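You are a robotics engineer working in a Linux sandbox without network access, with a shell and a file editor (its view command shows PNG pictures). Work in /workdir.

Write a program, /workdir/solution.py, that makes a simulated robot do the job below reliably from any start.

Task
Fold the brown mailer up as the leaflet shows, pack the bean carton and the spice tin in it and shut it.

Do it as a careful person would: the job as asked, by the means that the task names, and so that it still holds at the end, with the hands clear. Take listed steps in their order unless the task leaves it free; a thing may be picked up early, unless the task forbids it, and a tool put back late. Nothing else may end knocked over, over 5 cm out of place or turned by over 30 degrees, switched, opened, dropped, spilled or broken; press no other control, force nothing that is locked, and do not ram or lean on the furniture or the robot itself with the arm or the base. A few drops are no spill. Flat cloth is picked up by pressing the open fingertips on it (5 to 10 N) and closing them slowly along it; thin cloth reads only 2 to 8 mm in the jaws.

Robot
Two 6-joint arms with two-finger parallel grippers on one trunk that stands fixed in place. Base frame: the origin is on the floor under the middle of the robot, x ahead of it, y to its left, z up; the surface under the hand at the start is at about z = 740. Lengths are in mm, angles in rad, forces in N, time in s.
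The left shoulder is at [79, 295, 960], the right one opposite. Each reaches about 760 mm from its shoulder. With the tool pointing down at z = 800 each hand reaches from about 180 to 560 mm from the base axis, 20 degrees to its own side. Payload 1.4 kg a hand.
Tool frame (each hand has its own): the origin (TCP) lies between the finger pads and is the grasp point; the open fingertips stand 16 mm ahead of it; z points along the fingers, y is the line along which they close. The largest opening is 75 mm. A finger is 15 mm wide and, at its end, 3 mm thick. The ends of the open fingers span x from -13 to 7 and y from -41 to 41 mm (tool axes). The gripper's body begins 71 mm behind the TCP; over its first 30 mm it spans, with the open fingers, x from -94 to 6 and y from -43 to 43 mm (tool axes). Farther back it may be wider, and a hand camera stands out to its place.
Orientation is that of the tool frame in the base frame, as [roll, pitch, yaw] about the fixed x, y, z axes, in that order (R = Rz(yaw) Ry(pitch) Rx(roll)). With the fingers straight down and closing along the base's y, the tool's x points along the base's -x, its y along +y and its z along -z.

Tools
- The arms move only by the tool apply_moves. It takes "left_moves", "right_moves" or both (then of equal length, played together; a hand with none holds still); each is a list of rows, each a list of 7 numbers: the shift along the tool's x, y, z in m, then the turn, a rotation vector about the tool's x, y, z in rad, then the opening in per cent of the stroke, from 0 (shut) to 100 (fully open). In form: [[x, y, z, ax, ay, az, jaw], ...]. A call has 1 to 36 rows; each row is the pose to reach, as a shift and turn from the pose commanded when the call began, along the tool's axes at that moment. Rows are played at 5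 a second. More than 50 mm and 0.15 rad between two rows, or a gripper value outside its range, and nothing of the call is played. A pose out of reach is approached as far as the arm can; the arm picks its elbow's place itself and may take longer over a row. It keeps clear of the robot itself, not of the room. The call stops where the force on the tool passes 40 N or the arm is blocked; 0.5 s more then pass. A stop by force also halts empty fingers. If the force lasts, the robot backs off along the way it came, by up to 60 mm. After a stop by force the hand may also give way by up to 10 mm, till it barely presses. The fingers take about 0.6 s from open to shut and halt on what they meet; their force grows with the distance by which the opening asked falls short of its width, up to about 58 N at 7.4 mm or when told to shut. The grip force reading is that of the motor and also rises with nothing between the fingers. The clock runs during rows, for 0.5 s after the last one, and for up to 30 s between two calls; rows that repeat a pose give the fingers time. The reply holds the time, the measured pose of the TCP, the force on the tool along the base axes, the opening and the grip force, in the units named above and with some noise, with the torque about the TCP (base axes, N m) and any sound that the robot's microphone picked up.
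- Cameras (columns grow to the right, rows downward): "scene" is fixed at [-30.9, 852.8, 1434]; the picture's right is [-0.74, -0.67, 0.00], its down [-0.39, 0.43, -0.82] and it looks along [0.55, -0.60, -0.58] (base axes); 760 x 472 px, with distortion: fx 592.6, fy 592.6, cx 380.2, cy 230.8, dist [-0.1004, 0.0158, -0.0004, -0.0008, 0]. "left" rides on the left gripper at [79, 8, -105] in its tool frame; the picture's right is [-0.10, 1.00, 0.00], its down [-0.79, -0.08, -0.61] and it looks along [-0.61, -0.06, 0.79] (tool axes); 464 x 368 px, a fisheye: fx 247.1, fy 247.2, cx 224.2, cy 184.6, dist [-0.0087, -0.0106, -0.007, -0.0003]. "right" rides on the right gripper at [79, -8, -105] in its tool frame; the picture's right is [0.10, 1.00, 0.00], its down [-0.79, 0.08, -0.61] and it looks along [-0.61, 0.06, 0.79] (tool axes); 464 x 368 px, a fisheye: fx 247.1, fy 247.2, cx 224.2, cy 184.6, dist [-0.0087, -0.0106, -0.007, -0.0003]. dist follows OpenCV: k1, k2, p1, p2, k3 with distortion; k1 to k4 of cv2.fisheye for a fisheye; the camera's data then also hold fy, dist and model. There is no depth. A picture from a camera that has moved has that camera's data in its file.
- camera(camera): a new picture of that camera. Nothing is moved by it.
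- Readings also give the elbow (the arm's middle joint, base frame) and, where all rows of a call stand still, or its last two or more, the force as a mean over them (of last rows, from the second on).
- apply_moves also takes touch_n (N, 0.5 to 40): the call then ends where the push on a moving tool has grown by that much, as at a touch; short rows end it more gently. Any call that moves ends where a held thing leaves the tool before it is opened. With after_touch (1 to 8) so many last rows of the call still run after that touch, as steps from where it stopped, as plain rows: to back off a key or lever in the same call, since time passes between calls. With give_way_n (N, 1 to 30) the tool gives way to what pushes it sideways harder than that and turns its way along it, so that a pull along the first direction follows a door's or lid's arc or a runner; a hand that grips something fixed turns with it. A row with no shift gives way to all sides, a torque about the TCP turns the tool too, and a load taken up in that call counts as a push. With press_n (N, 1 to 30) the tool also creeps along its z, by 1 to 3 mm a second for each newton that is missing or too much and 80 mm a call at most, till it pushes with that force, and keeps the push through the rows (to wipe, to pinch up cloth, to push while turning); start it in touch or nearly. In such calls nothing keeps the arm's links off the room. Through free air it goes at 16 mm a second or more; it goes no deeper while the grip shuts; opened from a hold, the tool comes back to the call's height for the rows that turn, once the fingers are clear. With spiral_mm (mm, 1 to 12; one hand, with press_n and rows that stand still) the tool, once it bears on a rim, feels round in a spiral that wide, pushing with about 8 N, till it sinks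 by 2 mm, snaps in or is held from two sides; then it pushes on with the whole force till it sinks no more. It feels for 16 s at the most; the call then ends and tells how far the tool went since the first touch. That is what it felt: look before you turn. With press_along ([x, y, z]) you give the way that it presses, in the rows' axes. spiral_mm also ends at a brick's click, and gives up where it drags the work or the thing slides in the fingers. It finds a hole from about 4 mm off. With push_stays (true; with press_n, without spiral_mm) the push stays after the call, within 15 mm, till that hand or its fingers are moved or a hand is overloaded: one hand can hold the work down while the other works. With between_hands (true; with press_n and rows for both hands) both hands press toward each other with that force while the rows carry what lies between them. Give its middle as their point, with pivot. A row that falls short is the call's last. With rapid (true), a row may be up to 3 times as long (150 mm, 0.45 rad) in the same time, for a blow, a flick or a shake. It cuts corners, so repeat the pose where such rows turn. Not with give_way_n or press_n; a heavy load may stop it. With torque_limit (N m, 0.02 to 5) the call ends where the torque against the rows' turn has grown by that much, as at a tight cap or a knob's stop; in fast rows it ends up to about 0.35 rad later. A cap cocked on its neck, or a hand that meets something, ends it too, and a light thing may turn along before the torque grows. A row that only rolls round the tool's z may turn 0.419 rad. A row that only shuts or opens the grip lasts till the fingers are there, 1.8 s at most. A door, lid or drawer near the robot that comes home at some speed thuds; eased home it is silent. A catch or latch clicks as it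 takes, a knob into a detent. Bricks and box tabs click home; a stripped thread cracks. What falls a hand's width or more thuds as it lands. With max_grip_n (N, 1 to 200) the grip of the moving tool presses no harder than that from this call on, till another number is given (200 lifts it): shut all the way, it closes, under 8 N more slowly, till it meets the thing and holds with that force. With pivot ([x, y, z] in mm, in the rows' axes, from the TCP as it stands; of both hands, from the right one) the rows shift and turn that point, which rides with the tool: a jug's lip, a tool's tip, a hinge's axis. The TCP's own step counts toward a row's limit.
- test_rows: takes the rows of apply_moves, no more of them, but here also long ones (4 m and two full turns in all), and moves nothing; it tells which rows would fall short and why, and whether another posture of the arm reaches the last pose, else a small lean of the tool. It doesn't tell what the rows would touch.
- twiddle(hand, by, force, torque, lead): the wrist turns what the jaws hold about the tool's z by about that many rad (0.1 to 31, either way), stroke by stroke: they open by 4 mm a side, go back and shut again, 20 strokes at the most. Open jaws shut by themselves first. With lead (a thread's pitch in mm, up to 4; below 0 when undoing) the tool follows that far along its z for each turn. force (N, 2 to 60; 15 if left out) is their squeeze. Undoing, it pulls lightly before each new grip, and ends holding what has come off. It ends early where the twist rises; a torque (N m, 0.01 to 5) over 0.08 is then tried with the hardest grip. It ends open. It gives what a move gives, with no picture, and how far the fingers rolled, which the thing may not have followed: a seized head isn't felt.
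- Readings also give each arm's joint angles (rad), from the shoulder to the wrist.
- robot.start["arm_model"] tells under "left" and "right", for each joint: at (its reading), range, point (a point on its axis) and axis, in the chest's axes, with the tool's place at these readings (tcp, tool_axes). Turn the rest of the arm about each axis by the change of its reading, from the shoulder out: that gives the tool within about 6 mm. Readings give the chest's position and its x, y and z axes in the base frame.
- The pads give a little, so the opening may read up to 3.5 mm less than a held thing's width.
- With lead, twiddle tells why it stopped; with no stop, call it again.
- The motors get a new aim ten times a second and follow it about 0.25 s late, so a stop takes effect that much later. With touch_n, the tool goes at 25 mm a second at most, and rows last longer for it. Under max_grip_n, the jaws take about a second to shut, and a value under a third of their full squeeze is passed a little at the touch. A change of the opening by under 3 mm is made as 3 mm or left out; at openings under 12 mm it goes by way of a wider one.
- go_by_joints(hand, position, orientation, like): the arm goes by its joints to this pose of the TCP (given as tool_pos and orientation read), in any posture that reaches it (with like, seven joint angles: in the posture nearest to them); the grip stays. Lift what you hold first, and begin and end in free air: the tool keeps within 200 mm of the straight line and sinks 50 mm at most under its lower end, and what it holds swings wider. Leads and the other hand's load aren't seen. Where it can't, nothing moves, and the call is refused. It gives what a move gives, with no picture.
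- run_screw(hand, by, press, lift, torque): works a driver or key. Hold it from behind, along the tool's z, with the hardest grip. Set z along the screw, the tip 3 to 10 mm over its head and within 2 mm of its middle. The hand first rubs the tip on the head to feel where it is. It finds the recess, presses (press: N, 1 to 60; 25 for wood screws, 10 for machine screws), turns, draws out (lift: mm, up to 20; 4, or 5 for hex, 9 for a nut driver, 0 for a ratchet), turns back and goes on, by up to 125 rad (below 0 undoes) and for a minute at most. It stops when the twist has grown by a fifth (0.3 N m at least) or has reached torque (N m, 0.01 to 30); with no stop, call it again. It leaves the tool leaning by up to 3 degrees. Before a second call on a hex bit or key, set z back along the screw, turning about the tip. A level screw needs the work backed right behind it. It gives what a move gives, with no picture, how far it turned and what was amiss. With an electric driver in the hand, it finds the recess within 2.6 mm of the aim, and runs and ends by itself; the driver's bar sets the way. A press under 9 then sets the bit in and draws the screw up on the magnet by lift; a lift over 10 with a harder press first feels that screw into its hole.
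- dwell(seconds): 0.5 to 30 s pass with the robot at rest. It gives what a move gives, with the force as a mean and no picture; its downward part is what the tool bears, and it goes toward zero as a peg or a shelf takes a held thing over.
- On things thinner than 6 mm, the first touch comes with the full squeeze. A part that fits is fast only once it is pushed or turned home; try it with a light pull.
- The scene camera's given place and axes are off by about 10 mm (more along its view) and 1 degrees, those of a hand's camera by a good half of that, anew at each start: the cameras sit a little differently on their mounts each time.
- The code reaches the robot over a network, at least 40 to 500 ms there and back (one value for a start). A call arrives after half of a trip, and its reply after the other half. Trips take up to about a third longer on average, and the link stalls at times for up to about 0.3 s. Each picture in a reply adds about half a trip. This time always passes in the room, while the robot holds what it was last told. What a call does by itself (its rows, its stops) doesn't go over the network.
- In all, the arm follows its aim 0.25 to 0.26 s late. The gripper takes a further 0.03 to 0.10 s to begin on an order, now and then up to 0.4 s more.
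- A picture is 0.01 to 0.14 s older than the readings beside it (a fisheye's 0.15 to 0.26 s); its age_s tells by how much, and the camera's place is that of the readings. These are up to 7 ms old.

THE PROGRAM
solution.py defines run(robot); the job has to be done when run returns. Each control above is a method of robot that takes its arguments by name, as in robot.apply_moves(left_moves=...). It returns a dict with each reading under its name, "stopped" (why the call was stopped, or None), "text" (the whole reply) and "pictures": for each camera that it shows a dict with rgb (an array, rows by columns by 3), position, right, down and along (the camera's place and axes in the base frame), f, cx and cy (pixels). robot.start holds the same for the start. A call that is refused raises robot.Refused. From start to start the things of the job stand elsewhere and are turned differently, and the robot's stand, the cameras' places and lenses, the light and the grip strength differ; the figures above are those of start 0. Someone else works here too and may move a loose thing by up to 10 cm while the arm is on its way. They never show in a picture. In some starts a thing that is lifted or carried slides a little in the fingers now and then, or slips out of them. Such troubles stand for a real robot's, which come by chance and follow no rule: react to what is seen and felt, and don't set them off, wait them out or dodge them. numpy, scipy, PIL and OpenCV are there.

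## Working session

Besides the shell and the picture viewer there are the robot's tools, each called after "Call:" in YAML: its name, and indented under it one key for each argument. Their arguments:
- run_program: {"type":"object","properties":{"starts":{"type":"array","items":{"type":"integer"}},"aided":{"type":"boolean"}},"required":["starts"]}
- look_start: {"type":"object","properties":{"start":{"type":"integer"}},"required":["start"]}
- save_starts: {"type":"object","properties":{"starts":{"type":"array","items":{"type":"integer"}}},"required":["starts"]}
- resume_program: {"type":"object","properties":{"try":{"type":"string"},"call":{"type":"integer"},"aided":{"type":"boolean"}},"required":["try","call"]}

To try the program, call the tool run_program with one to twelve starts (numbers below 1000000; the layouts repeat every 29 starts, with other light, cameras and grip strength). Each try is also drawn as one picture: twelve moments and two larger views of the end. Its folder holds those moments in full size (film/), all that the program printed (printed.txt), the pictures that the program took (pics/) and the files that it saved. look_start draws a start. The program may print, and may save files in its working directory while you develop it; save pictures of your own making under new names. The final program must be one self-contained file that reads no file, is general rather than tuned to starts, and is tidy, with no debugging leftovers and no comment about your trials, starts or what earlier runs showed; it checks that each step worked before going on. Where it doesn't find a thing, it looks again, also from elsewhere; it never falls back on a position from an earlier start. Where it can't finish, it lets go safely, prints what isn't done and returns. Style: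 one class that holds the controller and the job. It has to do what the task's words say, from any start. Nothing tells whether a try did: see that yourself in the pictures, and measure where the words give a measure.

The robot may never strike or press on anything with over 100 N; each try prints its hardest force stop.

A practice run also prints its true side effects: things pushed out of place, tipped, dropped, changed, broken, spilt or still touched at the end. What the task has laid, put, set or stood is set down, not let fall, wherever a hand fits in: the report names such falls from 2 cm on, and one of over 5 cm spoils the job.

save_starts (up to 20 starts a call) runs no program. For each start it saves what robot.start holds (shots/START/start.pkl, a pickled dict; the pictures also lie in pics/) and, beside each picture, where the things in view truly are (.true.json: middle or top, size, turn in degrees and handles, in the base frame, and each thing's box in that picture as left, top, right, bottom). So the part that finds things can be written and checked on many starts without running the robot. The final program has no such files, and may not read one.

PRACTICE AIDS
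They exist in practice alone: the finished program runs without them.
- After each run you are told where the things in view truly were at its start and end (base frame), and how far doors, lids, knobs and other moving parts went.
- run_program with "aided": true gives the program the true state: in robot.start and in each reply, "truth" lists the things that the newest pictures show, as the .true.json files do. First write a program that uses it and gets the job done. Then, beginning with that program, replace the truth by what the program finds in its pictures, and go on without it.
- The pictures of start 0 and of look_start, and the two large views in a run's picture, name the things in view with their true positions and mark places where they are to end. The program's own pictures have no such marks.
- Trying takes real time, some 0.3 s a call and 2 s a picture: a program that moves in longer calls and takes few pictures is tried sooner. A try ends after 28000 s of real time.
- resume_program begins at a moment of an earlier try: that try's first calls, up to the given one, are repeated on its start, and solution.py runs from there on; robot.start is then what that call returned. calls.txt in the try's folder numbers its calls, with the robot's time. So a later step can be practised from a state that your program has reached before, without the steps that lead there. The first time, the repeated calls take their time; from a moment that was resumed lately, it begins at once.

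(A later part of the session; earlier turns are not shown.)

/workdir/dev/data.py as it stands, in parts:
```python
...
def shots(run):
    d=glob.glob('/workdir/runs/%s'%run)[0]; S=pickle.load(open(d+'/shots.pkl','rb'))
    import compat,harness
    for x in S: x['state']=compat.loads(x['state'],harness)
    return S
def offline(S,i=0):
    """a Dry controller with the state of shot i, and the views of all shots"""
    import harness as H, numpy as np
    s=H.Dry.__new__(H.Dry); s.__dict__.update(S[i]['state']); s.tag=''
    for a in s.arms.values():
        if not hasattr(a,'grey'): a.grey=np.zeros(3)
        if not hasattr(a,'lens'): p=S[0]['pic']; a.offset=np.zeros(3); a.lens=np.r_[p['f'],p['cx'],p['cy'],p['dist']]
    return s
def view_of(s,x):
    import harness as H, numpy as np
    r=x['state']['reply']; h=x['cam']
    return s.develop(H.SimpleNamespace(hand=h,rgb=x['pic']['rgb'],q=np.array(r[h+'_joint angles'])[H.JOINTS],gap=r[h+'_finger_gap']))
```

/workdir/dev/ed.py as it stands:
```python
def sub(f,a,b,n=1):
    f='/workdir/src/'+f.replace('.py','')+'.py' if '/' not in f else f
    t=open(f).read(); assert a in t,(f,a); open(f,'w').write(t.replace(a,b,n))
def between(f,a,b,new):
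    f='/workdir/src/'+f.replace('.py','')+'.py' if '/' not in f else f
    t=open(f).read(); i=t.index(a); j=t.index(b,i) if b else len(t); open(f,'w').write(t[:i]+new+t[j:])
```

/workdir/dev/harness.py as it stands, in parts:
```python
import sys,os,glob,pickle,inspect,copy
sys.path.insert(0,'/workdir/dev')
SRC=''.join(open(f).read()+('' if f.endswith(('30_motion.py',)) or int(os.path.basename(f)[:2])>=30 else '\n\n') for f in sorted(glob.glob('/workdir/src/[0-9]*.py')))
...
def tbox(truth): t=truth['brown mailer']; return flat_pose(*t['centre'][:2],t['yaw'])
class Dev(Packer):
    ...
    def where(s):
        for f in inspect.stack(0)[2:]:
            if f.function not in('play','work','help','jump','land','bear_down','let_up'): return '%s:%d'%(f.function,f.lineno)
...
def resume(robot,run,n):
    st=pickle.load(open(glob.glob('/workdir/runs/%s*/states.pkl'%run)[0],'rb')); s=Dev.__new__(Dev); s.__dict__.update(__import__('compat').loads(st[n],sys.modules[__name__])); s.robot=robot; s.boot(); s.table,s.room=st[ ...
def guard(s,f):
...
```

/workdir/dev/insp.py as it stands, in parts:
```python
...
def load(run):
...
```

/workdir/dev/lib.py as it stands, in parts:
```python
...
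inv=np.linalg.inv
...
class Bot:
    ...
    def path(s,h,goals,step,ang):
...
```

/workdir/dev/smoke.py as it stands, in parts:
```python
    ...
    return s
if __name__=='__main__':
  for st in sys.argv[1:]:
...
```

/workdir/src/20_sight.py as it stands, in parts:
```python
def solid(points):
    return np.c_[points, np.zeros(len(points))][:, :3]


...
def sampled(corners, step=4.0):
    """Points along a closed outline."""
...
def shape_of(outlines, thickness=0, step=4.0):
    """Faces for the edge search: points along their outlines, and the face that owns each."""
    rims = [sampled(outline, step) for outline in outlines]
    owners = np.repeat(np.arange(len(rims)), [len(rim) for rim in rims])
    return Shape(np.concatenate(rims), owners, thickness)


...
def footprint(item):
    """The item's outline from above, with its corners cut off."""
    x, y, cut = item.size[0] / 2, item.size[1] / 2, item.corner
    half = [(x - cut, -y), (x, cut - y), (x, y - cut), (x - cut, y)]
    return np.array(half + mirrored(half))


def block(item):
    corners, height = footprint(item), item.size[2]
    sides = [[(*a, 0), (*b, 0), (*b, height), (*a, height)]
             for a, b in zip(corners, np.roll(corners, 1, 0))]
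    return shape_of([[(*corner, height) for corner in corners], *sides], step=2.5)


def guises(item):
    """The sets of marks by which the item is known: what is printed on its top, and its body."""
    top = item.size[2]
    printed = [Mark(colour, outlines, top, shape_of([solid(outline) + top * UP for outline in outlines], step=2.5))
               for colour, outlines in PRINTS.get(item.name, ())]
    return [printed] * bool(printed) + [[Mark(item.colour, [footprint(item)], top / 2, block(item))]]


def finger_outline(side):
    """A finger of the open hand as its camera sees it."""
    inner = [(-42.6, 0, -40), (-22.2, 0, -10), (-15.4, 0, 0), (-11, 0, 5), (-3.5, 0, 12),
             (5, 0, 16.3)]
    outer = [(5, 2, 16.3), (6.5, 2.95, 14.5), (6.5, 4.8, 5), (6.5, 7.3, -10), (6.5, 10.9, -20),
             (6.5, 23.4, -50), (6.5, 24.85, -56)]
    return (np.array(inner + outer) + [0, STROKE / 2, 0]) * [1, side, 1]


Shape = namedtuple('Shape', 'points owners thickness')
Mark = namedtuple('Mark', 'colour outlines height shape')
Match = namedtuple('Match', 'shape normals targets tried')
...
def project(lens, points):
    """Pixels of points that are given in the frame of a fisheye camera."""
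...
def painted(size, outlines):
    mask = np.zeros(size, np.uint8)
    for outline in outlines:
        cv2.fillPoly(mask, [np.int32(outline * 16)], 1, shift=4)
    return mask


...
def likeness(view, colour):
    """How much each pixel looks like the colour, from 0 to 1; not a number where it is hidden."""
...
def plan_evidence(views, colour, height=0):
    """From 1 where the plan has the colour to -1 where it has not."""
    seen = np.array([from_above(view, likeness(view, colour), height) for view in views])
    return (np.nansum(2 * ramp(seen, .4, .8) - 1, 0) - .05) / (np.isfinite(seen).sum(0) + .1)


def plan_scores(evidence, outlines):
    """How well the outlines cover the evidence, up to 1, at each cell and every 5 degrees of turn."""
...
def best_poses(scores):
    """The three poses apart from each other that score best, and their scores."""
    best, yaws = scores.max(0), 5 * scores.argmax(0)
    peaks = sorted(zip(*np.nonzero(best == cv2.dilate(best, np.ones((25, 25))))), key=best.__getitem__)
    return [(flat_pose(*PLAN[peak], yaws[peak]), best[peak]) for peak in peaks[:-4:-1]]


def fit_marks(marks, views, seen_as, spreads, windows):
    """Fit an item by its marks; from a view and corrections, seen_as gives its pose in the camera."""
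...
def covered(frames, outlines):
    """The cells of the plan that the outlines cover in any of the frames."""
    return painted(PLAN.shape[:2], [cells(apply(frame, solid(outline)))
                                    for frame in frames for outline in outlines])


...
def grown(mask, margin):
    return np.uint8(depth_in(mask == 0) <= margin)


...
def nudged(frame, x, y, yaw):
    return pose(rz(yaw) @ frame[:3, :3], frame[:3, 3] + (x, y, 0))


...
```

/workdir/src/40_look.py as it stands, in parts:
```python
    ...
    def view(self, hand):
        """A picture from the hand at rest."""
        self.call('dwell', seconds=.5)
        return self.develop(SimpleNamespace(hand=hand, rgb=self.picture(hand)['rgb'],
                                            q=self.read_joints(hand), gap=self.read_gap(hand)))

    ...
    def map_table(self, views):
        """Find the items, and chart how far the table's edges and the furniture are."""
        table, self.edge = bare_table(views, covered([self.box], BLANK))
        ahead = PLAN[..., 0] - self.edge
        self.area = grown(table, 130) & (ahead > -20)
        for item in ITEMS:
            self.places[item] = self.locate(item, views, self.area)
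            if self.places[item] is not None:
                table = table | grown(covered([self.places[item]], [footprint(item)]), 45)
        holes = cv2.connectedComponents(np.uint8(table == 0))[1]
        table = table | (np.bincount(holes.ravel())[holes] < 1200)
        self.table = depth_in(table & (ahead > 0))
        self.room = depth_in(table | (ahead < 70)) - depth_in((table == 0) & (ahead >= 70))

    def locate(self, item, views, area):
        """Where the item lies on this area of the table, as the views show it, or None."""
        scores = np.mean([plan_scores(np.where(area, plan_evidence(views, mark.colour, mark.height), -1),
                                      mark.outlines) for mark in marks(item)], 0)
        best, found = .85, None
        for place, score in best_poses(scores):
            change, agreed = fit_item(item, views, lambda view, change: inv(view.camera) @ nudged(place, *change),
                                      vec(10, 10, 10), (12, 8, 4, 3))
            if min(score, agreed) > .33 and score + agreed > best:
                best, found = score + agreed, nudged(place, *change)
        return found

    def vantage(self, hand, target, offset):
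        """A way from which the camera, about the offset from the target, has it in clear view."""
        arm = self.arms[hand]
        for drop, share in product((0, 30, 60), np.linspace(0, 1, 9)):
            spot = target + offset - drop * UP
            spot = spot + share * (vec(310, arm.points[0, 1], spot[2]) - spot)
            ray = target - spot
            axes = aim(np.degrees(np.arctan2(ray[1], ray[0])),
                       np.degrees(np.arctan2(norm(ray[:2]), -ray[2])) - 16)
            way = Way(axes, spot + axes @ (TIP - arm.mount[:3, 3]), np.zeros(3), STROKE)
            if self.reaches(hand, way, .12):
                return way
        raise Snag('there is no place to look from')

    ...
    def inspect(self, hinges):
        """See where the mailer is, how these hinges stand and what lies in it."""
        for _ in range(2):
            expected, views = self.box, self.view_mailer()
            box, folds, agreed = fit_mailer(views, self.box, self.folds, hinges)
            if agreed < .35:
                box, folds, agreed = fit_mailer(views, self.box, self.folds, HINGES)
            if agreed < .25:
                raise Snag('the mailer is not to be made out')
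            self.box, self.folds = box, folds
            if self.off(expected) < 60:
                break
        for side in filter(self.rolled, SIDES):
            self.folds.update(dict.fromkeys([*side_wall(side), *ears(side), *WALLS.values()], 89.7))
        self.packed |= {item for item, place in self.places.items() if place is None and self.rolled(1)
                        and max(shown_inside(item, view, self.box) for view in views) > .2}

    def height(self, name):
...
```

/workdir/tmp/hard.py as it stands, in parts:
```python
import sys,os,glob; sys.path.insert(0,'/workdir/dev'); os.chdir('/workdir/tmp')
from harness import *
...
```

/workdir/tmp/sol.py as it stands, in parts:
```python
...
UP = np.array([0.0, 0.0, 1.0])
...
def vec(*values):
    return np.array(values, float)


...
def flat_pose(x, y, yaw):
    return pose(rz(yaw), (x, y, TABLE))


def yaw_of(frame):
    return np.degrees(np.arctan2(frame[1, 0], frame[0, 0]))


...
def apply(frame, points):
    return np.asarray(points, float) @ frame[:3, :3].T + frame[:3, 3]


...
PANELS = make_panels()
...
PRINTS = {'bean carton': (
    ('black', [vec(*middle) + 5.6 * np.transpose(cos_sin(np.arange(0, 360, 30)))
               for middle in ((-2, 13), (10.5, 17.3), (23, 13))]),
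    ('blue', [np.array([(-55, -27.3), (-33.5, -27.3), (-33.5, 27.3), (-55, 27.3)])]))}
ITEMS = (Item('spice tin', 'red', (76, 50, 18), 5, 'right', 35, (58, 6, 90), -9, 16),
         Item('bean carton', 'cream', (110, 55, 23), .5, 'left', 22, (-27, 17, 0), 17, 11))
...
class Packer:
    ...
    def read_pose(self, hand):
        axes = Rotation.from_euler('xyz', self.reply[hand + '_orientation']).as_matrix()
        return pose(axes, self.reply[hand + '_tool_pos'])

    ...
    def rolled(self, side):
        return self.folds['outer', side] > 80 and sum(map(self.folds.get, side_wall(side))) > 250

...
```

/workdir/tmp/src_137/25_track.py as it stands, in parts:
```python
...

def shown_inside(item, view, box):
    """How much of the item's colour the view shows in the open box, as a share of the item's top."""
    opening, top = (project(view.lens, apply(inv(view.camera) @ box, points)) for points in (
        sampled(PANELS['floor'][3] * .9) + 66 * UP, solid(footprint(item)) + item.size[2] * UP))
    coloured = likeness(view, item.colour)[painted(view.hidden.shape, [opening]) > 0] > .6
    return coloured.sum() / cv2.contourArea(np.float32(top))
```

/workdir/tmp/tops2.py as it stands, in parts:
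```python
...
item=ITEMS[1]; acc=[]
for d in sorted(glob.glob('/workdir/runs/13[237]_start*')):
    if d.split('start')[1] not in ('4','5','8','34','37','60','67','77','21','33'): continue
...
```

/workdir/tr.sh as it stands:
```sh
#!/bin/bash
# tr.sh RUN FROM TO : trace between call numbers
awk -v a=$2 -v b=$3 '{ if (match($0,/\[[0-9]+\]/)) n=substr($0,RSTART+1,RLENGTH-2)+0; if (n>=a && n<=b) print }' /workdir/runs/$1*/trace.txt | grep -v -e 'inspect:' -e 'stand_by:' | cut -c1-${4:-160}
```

```bash
cd /workdir; python3 - <<'E'
import sys; sys.path.insert(0,'dev')
from ed import *
between('src/40_look.py',"        scores = np.mean([plan_scores","    def vantage(",'''        def seen_as(view, change):
            return inv(view.camera) @ nudged(place, *change)

        for marks in guises(item):
            scores = [plan_scores(np.where(area, plan_evidence(views, mark.colour, mark.height), -1),
                                  mark.outlines) for mark in marks]
            for place, score in best_poses(np.average(scores, 0, [mark.area for mark in marks])):
                change, agreed = fit_marks(marks, views, seen_as, vec(10, 10, 10), (12, 8, 4, 3))
                if min(score, agreed) > .33 and score + agreed > .85:
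                    return nudged(place, *change)

''')
between('src/20_sight.py',"def guises(item):","def finger_outline",'''def guises(item):
    """The sets of marks by which the item is known: what is printed on its top, and its body."""
    def mark(colour, outlines, height, shape=None):
        shape = shape or shape_of([solid(outline) + height * UP for outline in outlines], step=2.5)
        area = sum(cv2.contourArea(np.float32(outline)) for outline in outlines)
        return Mark(colour, outlines, height, shape, area)

    printed = [mark(*part, item.size[2]) for part in PRINTS.get(item.name, ())]
    body = [mark(item.colour, [footprint(item)], item.size[2] / 2, block(item))]
    return [printed, body] if printed else [body]


''')
sub('src/20_sight.py',"'colour outlines height shape')","'colour outlines height shape area')")
between('src/25_track.py',"def shown_inside(",None,'''def shown_inside(mark, view, box):
    """How much of a mark's colour the view shows in the open box, as a share of the mark's area."""
    opening, outline = (project(view.lens, apply(inv(view.camera) @ box, points)) for points in (
        sampled(PANELS['floor'][3] * .9) + 66 * UP, solid(mark.outlines[0]) + 22 * UP))
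    coloured = likeness(view, mark.colour)[painted(view.hidden.shape, [opening]) > 0] > .6
    return coloured.sum() / cv2.contourArea(np.float32(outline))
''')
sub('src/40_look.py',"""        self.packed |= {item for item, place in self.places.items() if place is None and self.rolled(1)
                        and max(shown_inside(item, view, self.box) for view in views) > .2}
""","""        for item in ITEMS:
            if self.places[item] is None and self.rolled(1) and any(
                    shown_inside(marks[-1], view, self.box) > .2 for marks in guises(item) for view in views):
                self.packed.add(item)
""")
E
cat > tmp/ink.py <<'E'
import sys,os,glob; sys.path.insert(0,'/workdir/dev'); os.chdir('/workdir/tmp')
from harness import *
import harness as H
from data import *
from multiprocessing import Pool
def one(d):
    S=shots(os.path.basename(d)); s=offline(S,20); table,room=pickle.load(open(d+'/states.pkl','rb'))['maps']; area=room>-130; o=d[-3:]
    V=[view_of(s,x) for x in S[:18]]
    for item in ITEMS:
        def rep(tag,views,t,near=False):
            P=s.toff@flat_pose(*t['centre'][:2],t['yaw']); C=s.locate(item,views,grown(covered([P],[footprint(item)]),120) if near else area)
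            if C is None: return ' %s %s None'%(item.name[-3:],tag)
            e=(inv(P)@C)[:2,3]; y=(yaw_of(C)-yaw_of(P)+90)%180-90
            return ' %s %s (%.0f %.0f %.0f)'%(item.name[-3:],tag,*e,y) if norm(e)>9 or abs(y)>3 else ''
        t=S[17]['truth'][item.name]; k=9*(item.hand=='right')
        o+=rep('all',V,t)
        if item.hand=='left': o+=rep('few',[V[k],V[k+1],V[k+8]],t)
        for x in S[18:]:
            if x['cam']==item.hand and 'track' not in x:
                r=x['state']['reply']; t=x['truth'][item.name]
                if norm(vec(*r[item.hand+'_tool_pos'])-vec(*t['centre'])-(0,0,65))<45 and r[item.hand+'_finger_gap']>70: o+=rep('%d'%x['n'],[view_of(s,x)],t,True)
    last=None
    for i,x in enumerate(S):
        if 'track' in x and x['state'].get('stage') in (12,13,14,11):
            W=[view_of(s,y) for y in S[i-3:i+1]]; B=s.toff@tbox(x['truth'])
            if x['state']['stage']==11 or x['state']['stage']==12: last=' before'+''.join(' %.2f'%max(shown_inside(m[-1],v,B) for v in W) for it in ITEMS for m in guises(it))
            elif x['state']['stage']==14: o+=last+' after'+''.join(' %.2f'%max(shown_inside(m[-1],v,B) for v in W) for it in ITEMS for m in guises(it))
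    return o+'\n'
if __name__=='__main__':
    for o in Pool(2).imap(one,sorted(glob.glob('/workdir/runs/13[237]_start*'))): print(o,end='')
E
time OMP_NUM_THREADS=1 python3 tmp/ink.py | sed 's/0\././g'
```

```text
rt1
t17 before .01 .00 .00 after 1.21 .79 .74
t21
rt4 before .01 .00 .00 after 1.25 .00 .00 before .01 .00 .00 after 1.22 .00 .00 before .01 .00 .00 after 1.21 .00 .00
rt5 before .00 .00 .00 after 1.18 .00 .00 before .00 .00 .00 after 1.18 .00 .00 before .00 .00 .00 after 1.20 .00 .00
rt8 before .00 .00 .00 after 1.19 .00 .00 before .00 .00 .00 after 1.20 .00 .00 before .00 .00 .00 after 1.17 .00 .00
t30 before .00 .00 .00 after 1.20 .72 .78
t33 before .04 .00 .00 after 1.24 .16 .52
t34 before .00 .00 .00 after 1.15 1.08 .79
t36 before .00 .00 .01 after 1.20 .53 .86
t37 before .00 .00 .00 after 1.21 .35 .63
t41 before .00 .00 .05 after 1.15 .46 .82
t42 before .00 .00 .00 after 1.16 .61 .83
t43 before .00 .00 .00 after 1.28 .91 .84
t50
t51 before .00 .00 .00 after 1.21 .86 .83
t54 ton 96 (-90 2 0) before .00 .00 .03 after 1.22 .43 .76
t56 before .00 .00 .00 after 1.20 1.08 .80
t58 before .00 .00 .00 after 1.20 .54 .81
t60 before .00 .00 .00 after 1.17 .32 .55
t61
t64 before .02 .00 .01 after 1.22 .52 .83
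t67 before .00 .00 .00 after 1.18 .97 .77
t68 before .00 .00 .00 after 1.18 .62 .84
t69 before .00 .00 .00 after 1.19 .90 .74
t73 before .00 .00 .00 after 1.21 .61 .78
t74 before .00 .00 .00 after 1.21 .76 .55
t76 before .00 .00 .00 after 1.19 .55 .79
t77 before .00 .00 .00 after 1.22 .49 .70
t78 before .00 .00 .00 after 1.15 .44 .61
real	1m24.606s
user	2m29.594s
sys	0m12.521s
```

```bash
cd /workdir; F="grep -v -e J4.lim -e ...land -e ^.....! -e view_mailer -e pin: -e unpin -e take_side -e pry: -e bear_down"; ./tr.sh 137_start67 712 760 | $F | tail -22;  echo; ./tr.sh 137_start67 757 802 | $F | tail -22; echo; ./tr.sh 137_start67 895 960 | $F
```

```text
[714] track | 
   seen off (2 0 0.0) lid -3/-3
== 13 pack the spice tin [714]
[716] pick:1506 r(419 127 58.4) F(-2 -5 0) g74.6/0 | 
[717] pick:1507 r(420 128 59.5) F(-2 -4 0) g74.6/0 | 
[720] grasp:1524 r(416 125 40.0) F(-3 -4 0) g74.6/0 | 
[721] grasp:1524 r(416 126 31.6) F(-2 -4 1) g74.6/0 | 
[722] grasp:1526 r(416 126 9.0) F(-1 -3 1) g74.6/0 | 
[730] grasp:1529 r(414 126 3.8) F(3 4 -1) g74.6/0 | 
[731] grasp:1530 r(414 125 7.0) F(1 2 1) g49.7/11 | 
[732] grasp:1531 r(414 124 24.1) F(1 -1 -2) g49.7/11 | 
[733] pack:1823 r(414 125 68.3) F(-1 1 -2) g49.7/11 | 
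[734] stow:1567 r(203 -33 129.2) F(-1 2 0) g49.7/12 | 
[737] stow:1572 r(59 4 15.5) F(1 -4 7) g49.9/12 | 424 -2 741 -89 
[738] stow:1574 r(58 5 12.6) F(2 -5 14) g49.9/12 | 
[739] stow:1575 r(58 5 10.3) F(-0 -3 9) g57.6/0 | 422 -6 741 -87 
[740] stow:1576 r(49 -36 124.0) F(0 0 -2) g57.8/0 | 421 -7 741 -87 
[758] track | 
   seen off (2 1 0.1) lid -3/-3 tin
== 14 pack the bean carton [758]
[760] pick:1506 l(-386 -135 61.8) F(1 2 1) g74.9/0 | 

[758] track | 
   seen off (2 1 0.1) lid -3/-3 tin
== 14 pack the bean carton [758]
[760] pick:1506 l(-386 -135 61.8) F(1 2 1) g74.9/0 | 
[761] pick:1507 l(-386 -134 62.0) F(0 1 0) g74.9/0 | 
[764] grasp:1524 l(-385 -140 43.2) F(1 -0 1) g74.9/0 | 
[765] grasp:1524 l(-383 -135 34.1) F(-0 2 2) g74.9/0 | 
[766] grasp:1526 l(-383 -134 15.5) F(0 1 1) g74.9/0 | 
[772] grasp:1529 l(-384 -133 4.8) F(0 0 -2) g74.9/0 | 
[773] grasp:1530 l(-383 -134 6.0) F(-1 1 -0) g54.2/13 | 
[774] grasp:1531 l(-383 -134 26.3) F(-0 -0 -4) g54.2/13 | 
[775] pack:1823 l(-386 -134 71.8) F(1 -1 -3) g54.2/13 | 
[776] stow:1567 l(-202 -37 125.2) F(-1 -0 -0) g54.2/13 | 
[779] stow:1572 l(-28 9 16.2) F(-3 -5 11) g54.5/13 | 423 -7 741 -87 
[780] stow:1574 l(-27 11 9.6) F(-6 -6 17) g56.4/11 | 
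[781] stow:1575 l(-26 13 10.5) F(-3 -3 17) g63.1/0 | 
[782] stow:1576 l(-21 -38 120.3) F(1 2 -0) g63.4/0 | 421 -7 741 -87 
[800] track | 
   seen off (2 -0 0.3) lid -3/-3 ton tin
== 15 stand the lid up [800]
[801] clamp_lid:1630 r(-181 66 198.1) F(1 -4 -1) g49.9/0 | 
[802] clamp_lid:1631 r(-75 65 140.2) F(-0 -2 1) g49.9/0 | 

[895] track | 
   seen off (2 -0 0.1) wingR 90/89 lid 6/5 tuck 80/81 wingL 105/104 ton tin
== 17 set the wings square [895]
[896] spread_wings:1671 l(-171 -9 132.4) F(-1 0 2) g49.9/0 | 
[897] spread_wings:1671 r(172 -6 134.3) F(-1 1 2) g49.7/0 | 
[898] spread_wings:1672 l(-83 30 109.6) F(-2 -1 0) g49.9/0 r(84 33 111.8) F(1 -2 2) g49.7/0 | lid=3
[899] spread_wings:1674 l(-96 26 109.9) F(2 2 -1) g49.9/0 r(95 29 113.0) F(-1 2 -2) g49.7/0 | wingL=101
[900] spread_wings:1674 l(-102 25 109.9) F(2 1 -1) g49.9/0 r(101 28 113.4) F(-1 2 -2) g49.7/0 | wingL=95
[901] spread_wings:1674 l(-106 25 110.5) F(2 1 -1) g49.9/0 r(106 28 113.4) F(-1 2 -2) g49.7/0 | wingL=90
[902] spread_wings:1675 l(-174 -6 136.4) F(1 0 -2) g49.9/0 r(172 -6 137.4) F(-1 1 -1) g49.7/0 | 
[920] track | 
   seen off (1 -0 0.1) wingR 90/88 lid 4/3 tuck 80/81 wingL 92/90 ton tin
== 18 shut the lid [920]
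[922] lead_tuck:1696 r(-1 49 220.7) F(0 -5 -2) g61.7/0 | 
[923] lead_tuck:1697 r(-0 44 194.0) F(-0 1 2) g61.7/0 | tuck=90
[924] lead_tuck:1699 r(1 25 179.6) F(-1 4 1) g54.7/0 | lid=10 tuck=99
[925] lead_tuck:1699 r(0 11 161.9) F(-1 4 1) g44.9/0 | lid=20 tuck=110
[926] lead_tuck:1699 r(-1 -1 146.8) F(1 -1 4) g31.7/1 | lid=33 tuck=123
[927] lead_tuck:1702 r(-1 -7 136.0) F(-1 1 4) g35.5/2 | lid=38
[928] lead_tuck:1702 r(-0 -14 125.0) F(-0 1 5) g35.5/3 | lid=46
[929] lead_tuck:1702 r(-0 -17 116.5) F(0 -1 6) g39.1/1 | lid=51
[930] lead_tuck:1702 r(-1 -20 104.8) F(0 -2 6) g38.9/2 | 427 -11 741 -85 lid=60
[931] lead_tuck:1702 r(-1 -22 96.3) F(-1 -2 5) g42.5/2 | 430 -11 741 -86 lid=66 tuck=116
[932] lead_tuck:1702 r(-0 -23 88.4) F(-0 -2 5) g43.0/2 | lid=71 tuck=114
[933] press_lid:1706 r(0 -46 87.7) F(-0 2 1) g70.1/1 | 419 -13 741 -86 lid=68 tuck=104
[934] press_lid:1706 r(0 -49 79.6) F(0 1 4) g69.8/0 | lid=75 tuck=101
[935] press_lid:1706 r(1 -51 70.5) F(1 0 3) g69.8/1 | lid=82 tuck=97
[936] press_lid:1706 r(1 -51 64.4) F(0 -0 4) g69.8/1 | lid=87 tuck=93
[937] press_lid:1706 r(1 -52 58.6) F(1 1 5) g70.1/1 | lid=91 tuck=89
[938] press_lid:1706 r(1 -52 57.3) F(3 -2 12) g69.8/1 | 
[939] press_lid:1706 r(2 -52 57.1) F(2 -3 12) g70.1/1 | 
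[940] press_lid:1707 r(2 -51 66.9) F(0 0 -2) g69.8/0 | lid=87 tuck=93
[941] press_lid:1708 r(2 -44 99.6) F(-1 -0 -2) g69.8/0 | 
[959] track | 
   seen off (1 0 -0.0) wingR 114/89 lid 96/87 tuck 110/93 wingL 90/90 ton tin
[959] end | 419 -13 741 -86 outerR=90 topR=88 innerR=91 bearR=90 fearR=90 front=89 back=91 wingR=89 fearL=90 lid=87 outerL=90 topL=89 innerL=90 bearL=90 tuck=93
```

```bash
cd /workdir; for d in runs/13[237]_start*; do t=$d/trace.txt; if grep -q '== 18' $t; then a=$(grep -B1 '== 18' $t | head -1 | sed 's/.*) //; s/ ton tin//; s/ tin ton//'); e=$(tail -1 $t | grep -o ' lid=[0-9]*'); v=$(grep 'seen off' $t | tail -1 | sed 's/.*) //; s/ ton tin//; s/ tin ton//'); i=$(tail -1 $t | grep -o ' \(inner\|top\)[RL]=[0-9]*' | sort | tr -d '\n' | sed 's/inner/i/g; s/top/t/g'); echo "${d##*start} | $a |$e | $v |$i"; fi; done
```

```text
17 | [825] track |  | lid=87 |  | iL=100 iR=89 tL=80 tR=90
30 | wingL 91/90 lid 4/2 tuck 74/76 wingR 87/86 topR 90/70 innerR 90/105 | lid=91 | wingL 91/90 lid 96/91 tuck 110/88 wingR 87/105 topR 90/75 | iL=91 iR=90 tL=88 tR=75
33 | wingR 85/85 topL 90/80 innerL 90/100 lid 4/3 tuck 71/73 wingL 91/88 | lid=91 | wingR 114/89 topL 90/80 innerL 90/100 lid 92/91 tuck 85/89 wingL 92/89 | iL=100 iR=88 tL=80 tR=91
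34 | wingR 86/86 lid 3/2 tuck 74/76 wingL 89/89 | lid=91 | wingR 87/89 lid 104/91 tuck 105/89 wingL 89/89 | iL=92 iR=91 tL=88 tR=89
36 | tuck 74/76 lid 4/3 wingL 92/90 wingR 88/86 | lid=91 | tuck 108/89 lid 100/91 wingL 92/90 wingR 88/89 | iL=91 iR=90 tL=88 tR=90
37 | wingR 86/86 lid 4/3 tuck 72/74 wingL 90/88 | lid=91 | wingR 90/89 lid 98/91 tuck 106/89 wingL 90/89 | iL=91 iR=90 tL=88 tR=89
41 | wingL 87/86 lid 5/4 wingR 86/85 tuck 79/79 | lid=91 | wingL 87/89 lid 100/91 wingR 115/89 tuck 107/89 | iL=92 iR=91 tL=88 tR=88
42 | wingR 88/88 lid 3/2 tuck 79/80 wingL 90/89 | lid=91 | wingR 88/89 lid 100/91 tuck 106/89 wingL 92/89 | iL=92 iR=89 tL=87 tR=90
43 | wingL 87/87 lid 4/2 wingR 89/88 tuck 77/79 | lid=91 | wingL 87/89 lid 97/91 wingR 86/89 tuck 108/88 | iL=92 iR=90 tL=88 tR=90
51 | wingR 87/87 lid 4/4 tuck 74/75 wingL 94/92 | lid=91 | wingR 87/89 lid 102/91 tuck 105/89 wingL 90/92 | iL=92 iR=90 tL=88 tR=89
54 | wingR 86/85 lid 2/2 tuck 77/78 wingL 92/91 | lid=89 | wingR 114/89 lid 95/89 tuck 108/91 wingL 92/91 | iL=91 iR=90 tL=88 tR=90
56 | wingL 87/87 wingR 86/87 lid 3/2 tuck 77/79 | lid=91 | wingL 89/89 wingR 116/89 lid 98/91 tuck 94/89 | iL=91 iR=89 tL=88 tR=90
58 | wingR 88/87 lid 5/4 tuck 77/79 wingL 92/91 | lid=91 | wingR 88/89 lid 101/91 tuck 93/88 wingL 90/91 | iL=90 iR=88 tL=89 tR=92
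60 | wingR 87/86 lid 3/3 tuck 76/78 wingL 93/91 | lid=92 | wingR 87/89 lid 95/92 tuck 108/88 wingL 90/91 | iL=90 iR=88 tL=89 tR=91
64 | wingR 85/84 lid 4/3 wingL 89/88 tuck 71/74 | lid=91 | wingR 114/89 lid 98/91 wingL 89/89 tuck 107/89 | iL=92 iR=92 tL=88 tR=88
67 | wingR 90/88 lid 4/3 tuck 80/81 wingL 92/90 | lid=87 | wingR 114/89 lid 96/87 tuck 110/93 wingL 90/90 | iL=90 iR=91 tL=89 tR=88
68 | wingR 88/87 wingL 90/89 lid 4/3 tuck 77/79 | lid=90 | wingR 88/89 wingL 90/89 lid 95/90 tuck 110/89 | iL=90 iR=89 tL=90 tR=91
69 | wingR 89/87 wingL 92/90 lid 4/3 tuck 77/79 | lid=91 | wingR 89/89 wingL 92/90 lid 101/91 tuck 106/89 | iL=91 iR=91 tL=89 tR=89
73 | wingR 87/87 wingL 88/87 lid 3/3 tuck 74/76 | lid=91 | wingR 87/89 wingL 90/89 lid 101/91 tuck 107/88 | iL=91 iR=90 tL=89 tR=90
74 | lid 4/4 tuck 76/77 wingL 89/88 wingR 89/89 | lid=91 | lid 93/91 tuck 84/89 wingL 89/89 wingR 88/89 | iL=91 iR=90 tL=88 tR=90
76 | wingL 87/87 lid 3/2 wingR 85/85 tuck 77/79 | lid=91 | wingL 88/89 lid 97/91 wingR 114/89 tuck 105/89 | iL=91 iR=88 tL=88 tR=91
77 | wingR 86/86 lid 4/3 tuck 74/76 wingL 91/90 | lid=91 | wingR 84/89 lid 98/91 tuck 108/89 wingL 90/90 | iL=89 iR=88 tL=90 tR=91
78 | wingL 90/89 lid 3/2 tuck 76/77 wingR 85/85 | lid=91 | wingL 90/89 lid 92/91 tuck 85/89 wingR 87/89 | iL=91 iR=90 tL=89 tR=90
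```

```bash
cd /workdir; F="grep -v -e J4.lim -e ...land -e ^.....! -e view_mailer -e pin: -e unpin -e take_side -e pry: -e bear_down"; ./tr.sh 137_start58 485 535 | $F | cut -c1-150 | tail -32;  echo; ./tr.sh 137_start78 562 640 | $F | cut -c1-150 | head -60
```

```text
[485] track | 
   seen off (3 -0 -0.1) back 81/88 outerL 2/2 topL 16/16
== 9 roll the left wall in [485]
[494] roll_side:1428 l(261 -11 29.4) F(0 -1 1) | 
[495] roll_side:1429 l(222 -12 7.9) F(0 2 -3) | 442 -3 741 -91 outerL=5 topL=18
[496] roll_side:1430 l(120 -13 87.5) F(2 -0 2) g57.5/0 | outerL=77 topL=31 innerL=6
[497] roll_side:1431 l(87 -12 71.1) F(0 0 0) g54.9/1 | fearL=89 outerL=88 topL=64 innerL=12
[498] roll_side:1432 l(85 -12 55.6) F(1 -2 2) g48.9/1 | outerL=90 topL=98
[499] roll_side:1434 l(88 -12 45.1) F(2 -3 4) g45.9/0 | innerL=29
[500] roll_side:1434 l(90 -11 38.9) F(-1 -1 4) g43.0/1 | innerL=35
[501] roll_side:1434 l(91 -10 31.4) F(-1 0 3) g40.0/1 | innerL=44
[502] roll_side:1434 l(92 -11 22.6) F(-2 0 4) g37.1/0 | innerL=52
[503] roll_side:1437 l(94 -10 23.8) F(-0 0 0) g23.7/20 | 442 -4 741 -91 topL=91 innerL=72
[504] roll_side:1438 l(97 -10 24.3) F(-1 2 -0) g18.3/18 | topL=78 innerL=90
[505] let_go:964 l(97 -10 24.6) F(-1 1 -1) g23.7/1 | topL=81 innerL=84
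[506] press_ridge:1446 l(99 18 22.3) F(-1 -1 1) g23.7/0 | 443 -3 741 -91 topL=84
  [507] ['stopped in row 2 (right hand): the force on the tool passed its limit at 40 N (the readings are from after the stop); the commande']
[507] press_ridge:1447 l(100 25 26.0) F(1 -2 1) g10.5/7 | 444 -5 741 -92 topL=69 innerL=109
SNAG stopped in row 2 (right hand): the force on the tool passed its limit at 40 N (the reading fold_side_wall:1812 press_tabs:1463 press_ridge:1447
[508] withdraw:936 l(98 25 26.2) F(0 -1 1) g36.4/0 | topL=74 innerL=88
[509] withdraw:938 l(101 -11 75.3) F(-1 2 -1) g36.4/0 | fearL=87 outerL=57 topL=59 innerL=56
[510] withdraw:938 l(100 -33 105.6) F(-2 2 0) g36.4/0 | outerL=52
[511] withdraw:938 l(99 -53 137.4) F(-1 2 -0) g36.4/0 | 
[512] withdraw:936 r(-41 -9 2.2) F(0 -2 11) | 
[513] withdraw:938 r(-56 -36 54.6) F(1 2 -1) | 443 -6 741 -92 
[514] withdraw:938 r(-58 -49 91.2) F(1 1 -1) | 
[515] withdraw:938 r(-61 -60 128.6) F(0 0 -0) | 
[533] track | 
   seen off (2 -1 0.2) front 86/88 fearL 90/87 back 89/87 outerL 52/52 topL 56/58 innerL 60/56 bearL 85/89
== 9 roll the left wall in [533]

[562] track | 
   seen off (2 -1 0.4) outerR 0/1 topR 29/17 innerR -10/2
== 11 roll the right wall in [562]
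[571] roll_side:1428 r(262 -11 26.6) F(0 -0 2) | 
[572] roll_side:1429 r(222 -9 6.4) F(0 1 -1) | outerR=3
[573] roll_side:1430 r(120 -12 85.8) F(0 -1 2) g57.7/0 | fearR=88 outerR=72 topR=35 innerR=10
[574] roll_side:1431 r(88 -12 68.3) F(-1 0 1) g55.0/1 | outerR=86 topR=65 innerR=14
[575] roll_side:1432 r(86 -11 53.9) F(1 -3 3) g49.1/0 | 440 -3 741 -91 fearR=90 outerR=90 topR=99
[576] roll_side:1434 r(87 -10 44.0) F(2 -2 4) g46.1/0 | innerR=30
[577] roll_side:1434 r(89 -10 37.2) F(-1 -1 4) g43.2/1 | innerR=36
[578] roll_side:1434 r(90 -9 28.4) F(1 -3 2) g40.3/1 | innerR=47
[579] roll_side:1434 r(90 -9 21.5) F(-2 -1 3) g35.9/1 | innerR=53
[580] roll_side:1437 r(93 -10 22.0) F(1 -1 0) g21.7/22 | topR=85 innerR=80
[581] roll_side:1438 r(96 -8 22.8) F(-1 2 0) g17.8/19 | topR=76 innerR=93
[582] let_go:964 r(97 -8 23.1) F(-2 2 -1) g23.2/1 | topR=80 innerR=86
[583] press_ridge:1446 r(97 20 20.0) F(-1 -1 1) g23.2/1 | topR=82
  [584] ['stopped in row 2 (left hand): the force on the tool passed its limit at 40 N (the readings are from after the stop); the commanded']
[584] press_ridge:1447 r(99 27 23.9) F(0 -1 2) g11.9/10 | 442 -3 741 -90 topR=69 innerR=107
SNAG stopped in row 2 (left hand): the force on the tool passed its limit at 40 N (the readings fold_side_wall:1812 press_tabs:1463 press_ridge:1447
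[585] withdraw:936 r(100 27 22.9) F(1 -1 2) g37.6/0 | topR=75 innerR=88
[586] withdraw:938 r(101 -8 73.5) F(-1 2 -1) g37.4/0 | fearR=87 outerR=63 bearR=89 topR=59 innerR=55
[587] withdraw:938 r(99 -30 103.6) F(-1 2 -1) g37.4/0 | outerR=51
[588] withdraw:938 r(99 -51 133.3) F(-1 2 -1) g37.4/0 | 
[589] withdraw:936 l(-39 -7 2.0) F(-0 -3 18) | 
[590] withdraw:938 l(-53 -33 54.5) F(1 3 -2) | 440 -1 741 -90 
[591] withdraw:938 l(-55 -47 89.9) F(0 2 -1) | 
[592] withdraw:938 l(-58 -59 126.7) F(-1 1 -1) | 
[610] track | 
   seen off (1 -0 0.3) back 90/88 front 90/88 fearR 89/86 outerR 52/51 bearR 88/89 topR 55/58 innerR 56/55
== 11 roll the right wall in [610]
[616] roll_side:1424 r(196 -8 48.8) F(1 -2 1) g57.5/0 | 
[617] roll_side:1425 r(91 -13 64.9) F(1 -1 -1) g57.6/0 | outerR=76
[618] roll_side:1432 r(89 -15 52.8) F(1 -2 -0) g49.0/1 | fearR=89 outerR=83 topR=63 innerR=61
[619] roll_side:1434 r(88 -15 42.0) F(1 -2 2) g45.8/0 | outerR=86 topR=60 innerR=76
[620] roll_side:1434 r(92 -14 35.1) F(-1 -2 1) g43.0/1 | topR=68
[621] roll_side:1434 r(94 -13 27.1) F(1 -3 1) g40.0/0 | outerR=88 topR=75
[622] roll_side:1434 r(93 -13 20.4) F(-1 0 4) g37.0/0 | topR=78 innerR=79
[623] roll_side:1437 r(98 -12 22.3) F(0 1 0) g12.4/15 | outerR=90 topR=69 innerR=107
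[624] roll_side:1438 r(100 -12 22.1) F(-2 4 0) g8.8/23 | topR=72
[625] let_go:964 r(100 -11 23.0) F(-1 2 -2) g16.8/0 | topR=79 innerR=101
  [626] ['heard: click, click']
[626] press_ridge:1446 r(102 21 23.0) F(0 0 2) g16.8/0 | topR=81 innerR=99
[627] press_ridge:1447 r(101 27 23.4) F(1 -1 3) g9.8/1 | 
[628] press_ridge:1457 r(100 27 22.2) F(2 -1 3) g9.8/1 | 
[629] let_go:964 r(100 27 20.8) F(2 -2 1) g16.8/0 | back=89
[630] press_ridge:1446 r(100 26 25.3) F(1 -0 -3) g16.8/0 | 
[631] press_ridge:1447 r(100 26 23.5) F(1 -2 3) g9.8/1 | 
[632] press_ridge:1456 r(102 28 18.4) F(1 -0 3) g9.8/1 | front=89
[633] press_ridge:1456 r(102 28 16.0) F(1 -5 11) g9.7/1 | topR=83
[634] press_ridge:1456 r(101 29 16.4) F(2 -5 16) g9.8/1 | topR=91 innerR=90
[635] press_ridge:1456 r(100 30 17.3) F(2 -6 19) g9.8/1 | 
[636] press_ridge:1456 r(99 31 18.2) F(2 -5 20) g10.0/2 | 
[637] press_ridge:1456 r(99 30 18.1) F(4 -6 22) g10.1/3 | 
[638] press_ridge:1456 r(98 31 19.3) F(6 -3 21) g10.4/4 | 
[639] press_ridge:1456 r(98 31 19.9) F(6 -3 22) g10.6/4 | 
[640] press_ridge:1456 r(98 32 20.5) F(6 -4 25) g10.6/5 | 
```

```bash
cd /workdir; for d in runs/13[237]_start*; do echo "${d##*/}: $(grep -h "^  \[" $d/trace.txt | grep -v -e "'heard: click\(, click\)*'\]" -e 'out of reach' | cut -c1-110 | tr '\n' ';')"; done | grep -v ': $'; grep -h "^  \[" runs/137*/trace.txt | grep 'out of reach' | wc -l; grep -c 'set_down' runs/137*/trace.txt
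```

```text
132_start17:   [488] ['stopped in row 7 (left hand): the held thing left the tool; the commanded pose is now the measured o;  [493] ['stopped in row 3 (left hand): the held thing left the tool; the commanded pose is now the measured o;
132_start21:   [317] ['the left forearm leant on something, up to 4 N'];  [526] ['stopped in row 3 (left hand): the held thing left the tool; the commanded pose is now the measured o;
132_start4:   [258] ['the left forearm leant on something, up to 6 N'];  [459] ['stopped in row 4 (left hand): the force on the tool passed its limit at 40 N (the readings are from ;  [494] ['stopped in row 7 (left hand): the held thing left the tool; the commanded pose is now the measured o;  [581] ['stopped in row 3 (right hand): the held thing left the tool; the commanded pose is now the measured ;  [681] ['stopped in row 1 (left hand): the force on the tool passed its limit at 40 N (the readings are from ;  [710] ['stopped in row 1 (left hand): the force on the tool passed its limit at 51 N (the readings are from ;  [739] ['stopped in row 1 (left hand): the force on the tool passed its limit at 44 N (the readings are from ;
132_start5:   [130] ['stopped in row 7 (right hand): the held thing left the tool; the commanded pose is now the measured ;  [323] ['the left forearm leant on something, up to 7 N'];  [532] ['stopped in row 3 (left hand): the held thing left the tool; the commanded pose is now the measured o;  [619] ['stopped in row 3 (right hand): the held thing left the tool; the commanded pose is now the measured ;  [751] ['stopped in row 1 (left hand): the force on the tool passed its limit at 40 N (the readings are from ;  [780] ['stopped in row 1 (left hand): the force on the tool passed its limit at 40 N (the readings are from ;  [809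] ['stopped in row 1 (left hand): the force on the tool passed its limit at 40 N (the readings are from ;
132_start8:   [490] ['stopped in row 1 (left hand): the held thing left the tool; the commanded pose is now the measured o;  [570] ['heard: click, click', 'stopped in row 3 (right hand): the held thing left the tool; the commanded po;  [666] ['stopped in row 1 (left hand): the force on the tool passed its limit at 40 N (the readings are from ;  [695] ['stopped in row 1 (left hand): the force on the tool passed its limit at 41 N (the readings are from ;  [724] ['stopped in row 1 (left hand): the force on the tool passed its limit at 40 N (the readings are from ;
133_start30:   [75] ['stopped in row 8 (left hand): the held thing left the tool; the commanded pose is now the measured on;  [495] ['stopped in row 7 (left hand): the held thing left the tool; the commanded pose is now the measured o;  [883] ['stopped in row 6 (right hand): the held thing left the tool; the commanded pose is now the measured ;  [884] ['stopped in row 2 (right hand): the held thing left the tool; the commanded pose is now the measured ;
133_start33:   [467] ['stopped in row 7 (left hand): the held thing left the tool; the commanded pose is now the measured o;  [472] ['stopped in row 2 (left hand): the held thing left the tool; the commanded pose is now the measured o;  [475] ['stopped in row 5 (left hand): the held thing left the tool; the commanded pose is now the measured o;  [490] ['stopped in row 9 (left hand): the held thing left the tool; the commanded pose is now the measured o;
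133_start34:   [470] ['stopped in row 3 (left hand): the held thing left the tool; the commanded pose is now the measured o;  [613] ['stopped in row 4 (right hand): the held thing left the tool; the commanded pose is now the measured ;
133_start36:   [536] ['stopped in row 2 (left hand): the held thing left the tool; the commanded pose is now the measured o;  [539] ['stopped in row 4 (left hand): the held thing left the tool; the commanded pose is now the measured o;  [551] ['stopped in row 9 (left hand): the held thing left the tool; the commanded pose is now the measured o;  [837] ['stopped in row 6 (right hand): the held thing left the tool; the commanded pose is now the measured ;  [838] ['stopped in row 3 (right hand): the held thing left the tool; the commanded pose is now the measured ;
133_start37:   [487] ['stopped in row 7 (left hand): the held thing left the tool; the commanded pose is now the measured o;  [492] ['stopped in row 5 (left hand): the held thing left the tool; the commanded pose is now the measured o;  [493] ['stopped in row 6 (left hand): the held thing left the tool; the commanded pose is now the measured o;  [494] ['stopped in row 4 (left hand): the held thing left the tool; the commanded pose is now the measured o;  [580] ['stopped in row 4 (right hand): the held thing left the tool; the commanded pose is now the measured ;  [791] ['stopped in row 3 (right hand): the held thing left the tool; the commanded pose is now the measured ;
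133_start41:   [496] ['stopped in row 7 (left hand): the held thing left the tool; the commanded pose is now the measured o;  [501] ['stopped in row 6 (left hand): the held thing left the tool; the commanded pose is now the measured o;  [550] ['stopped in row 7 (left hand): the force on the tool passed its limit at 45 N (the readings are from ;  [582] ['stopped in row 6 (left hand): the force on the tool passed its limit at 46 N (the readings are from ;  [619] ['stopped in row 6 (left hand): the held thing left the tool; the commanded pose is now the measured o;  [632] ['stopped in row 6 (left hand): the held thing left the tool; the commanded pose is now the measured o;  [714] ['stopped in row 1 (right hand): the held thing left the tool; the commanded pose is now the measured ;  [1021] ['stopped in row 2 (right hand): the held thing left the tool; the commanded pose is now the measured;
133_start42:   [535] ['stopped in row 1 (left hand): the held thing left the tool; the commanded pose is now the measured o;  [538] ['stopped in row 1 (left hand): the held thing left the tool; the commanded pose is now the measured o;  [549] ['stopped in row 8 (left hand): the held thing left the tool; the commanded pose is now the measured o;  [840] ['stopped in row 2 (right hand): the held thing left the tool; the commanded pose is now the measured ;  [842] ['stopped in row 3 (right hand): the held thing left the tool; the commanded pose is now the measured ;
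133_start43:   [282] ['the left forearm leant on something, up to 9 N'];  [489] ['stopped in row 7 (left hand): the held thing left the tool; the commanded pose is now the measured o;  [494] ['stopped in row 3 (left hand): the held thing left the tool; the commanded pose is now the measured o;  [506] ['stopped in row 8 (left hand): the held thing left the tool; the commanded pose is now the measured o;  [796] ['stopped in row 3 (right hand): the held thing left the tool; the commanded pose is now the measured ;
133_start51:   [286] ['the left forearm leant on something, up to 5 N'];  [496] ['stopped in row 3 (left hand): the held thing left the tool; the commanded pose is now the measured o;  [499] ['stopped in row 2 (left hand): the held thing left the tool; the commanded pose is now the measured o;  [501] ['stopped in row 3 (left hand): the held thing left the tool; the commanded pose is now the measured o;  [510] ['stopped in row 8 (left hand): the held thing left the tool; the commanded pose is now the measured o;  [589] ['stopped in row 3 (right hand): the held thing left the tool; the commanded pose is now the measured ;  [602] ['stopped in row 8 (right hand): the held thing left the tool; the commanded pose is now the measured ;  [802] ['stopped in row 3 (right hand): the held thing left the tool; the commanded pose is now the measured ;
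133_start54:   [256] ['the left forearm leant on something, up to 6 N'];  [463] ['stopped in row 7 (left hand): the held thing left the tool; the commanded pose is now the measured o;  [467] ['stopped in row 5 (left hand): the held thing left the tool; the commanded pose is now the measured o;  [557] ['stopped in row 3 (right hand): the held thing left the tool; the commanded pose is now the measured ;  [766] ['stopped in row 2 (right hand): the held thing left the tool; the commanded pose is now the measured ;
133_start56:   [300] ['the left forearm leant on something, up to 5 N'];  [509] ['stopped in row 5 (left hand): the held thing left the tool; the commanded pose is now the measured o;  [510] ['stopped in row 7 (left hand): the held thing left the tool; the commanded pose is now the measured o;  [512] ['stopped in row 1 (left hand): the held thing left the tool; the commanded pose is now the measured o;  [520] ['stopped in row 8 (left hand): the held thing left the tool; the commanded pose is now the measured o;
137_start58:   [507] ['stopped in row 2 (right hand): the force on the tool passed its limit at 40 N (the readings are from;  [668] ['stopped in row 4 (right hand): the held thing left the tool; the commanded pose is now the measured ;  [684] ['stopped in row 8 (right hand): the held thing left the tool; the commanded pose is now the measured ;
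137_start60:   [545] ['stopped in row 6 (left hand): the held thing left the tool; the commanded pose is now the measured o;
137_start64:   [729] ['stopped in row 8 (right hand): the held thing left the tool; the commanded pose is now the measured ;
137_start67:   [279] ['the left forearm leant on something, up to 7 N'];  [534] ['stopped in row 6 (left hand): the held thing left the tool; the commanded pose is now the measured o;  [646] ['stopped in row 6 (right hand): the held thing left the tool; the commanded pose is now the measured ;
137_start68:   [324] ['the left forearm leant on something, up to 6 N'];  [551] ['stopped in row 6 (left hand): the held thing left the tool; the commanded pose is now the measured o;  [566] ['stopped in row 6 (left hand): the held thing left the tool; the commanded pose is now the measured o;
137_start69:   [286] ['the left forearm leant on something, up to 6 N'];  [835] ['stopped in row 2 (right hand): the held thing left the tool; the commanded pose is now the measured ;
137_start73:   [319] ['the left forearm leant on something, up to 8 N'];  [557] ['stopped in row 6 (left hand): the held thing left the tool; the commanded pose is now the measured o;  [897] ['stopped in row 6 (right hand): the held thing left the tool; the commanded pose is now the measured ;  [898] ['stopped in row 3 (right hand): the held thing left the tool; the commanded pose is now the measured ;  [899] ['stopped in row 2 (right hand): the held thing left the tool; the commanded pose is now the measured ;
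137_start74:   [628] ['heard: click, click', 'stopped in row 6 (right hand): the held thing left the tool; the commanded po;  [642] ['stopped in row 7 (right hand): the held thing left the tool; the commanded pose is now the measured ;
137_start76:   [316] ['the right forearm leant on something, up to 5 N'];  [574] ['stopped in row 4 (left hand): the held thing left the tool; the commanded pose is now the measured o;
137_start77:   [285] ['the left forearm leant on something, up to 5 N'];  [512] ['heard: click, click', 'stopped in row 4 (left hand): the held thing left the tool; the commanded pos;  [609] ['heard: click, click', 'stopped in row 3 (right hand): the held thing left the tool; the commanded po;  [623] ['stopped in row 6 (right hand): the held thing left the tool; the commanded pose is now the measured ;  [799] ['stopped in row 3 (right hand): the held thing left the tool; the commanded pose is now the measured ;
137_start78:   [246] ['the right forearm leant on something, up to 8 N'];  [584] ['stopped in row 2 (left hand): the force on the tool passed its limit at 40 N (the readings are from ;
1
runs/137_start58/trace.txt:8
runs/137_start60/trace.txt:8
runs/137_start61/trace.txt:4
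runs/137_start64/trace.txt:8
runs/137_start67/trace.txt:8
runs/137_start68/trace.txt:8
runs/137_start69/trace.txt:8
runs/137_start73/trace.txt:8
runs/137_start74/trace.txt:8
runs/137_start76/trace.txt:8
runs/137_start77/trace.txt:8
runs/137_start78/trace.txt:8
```

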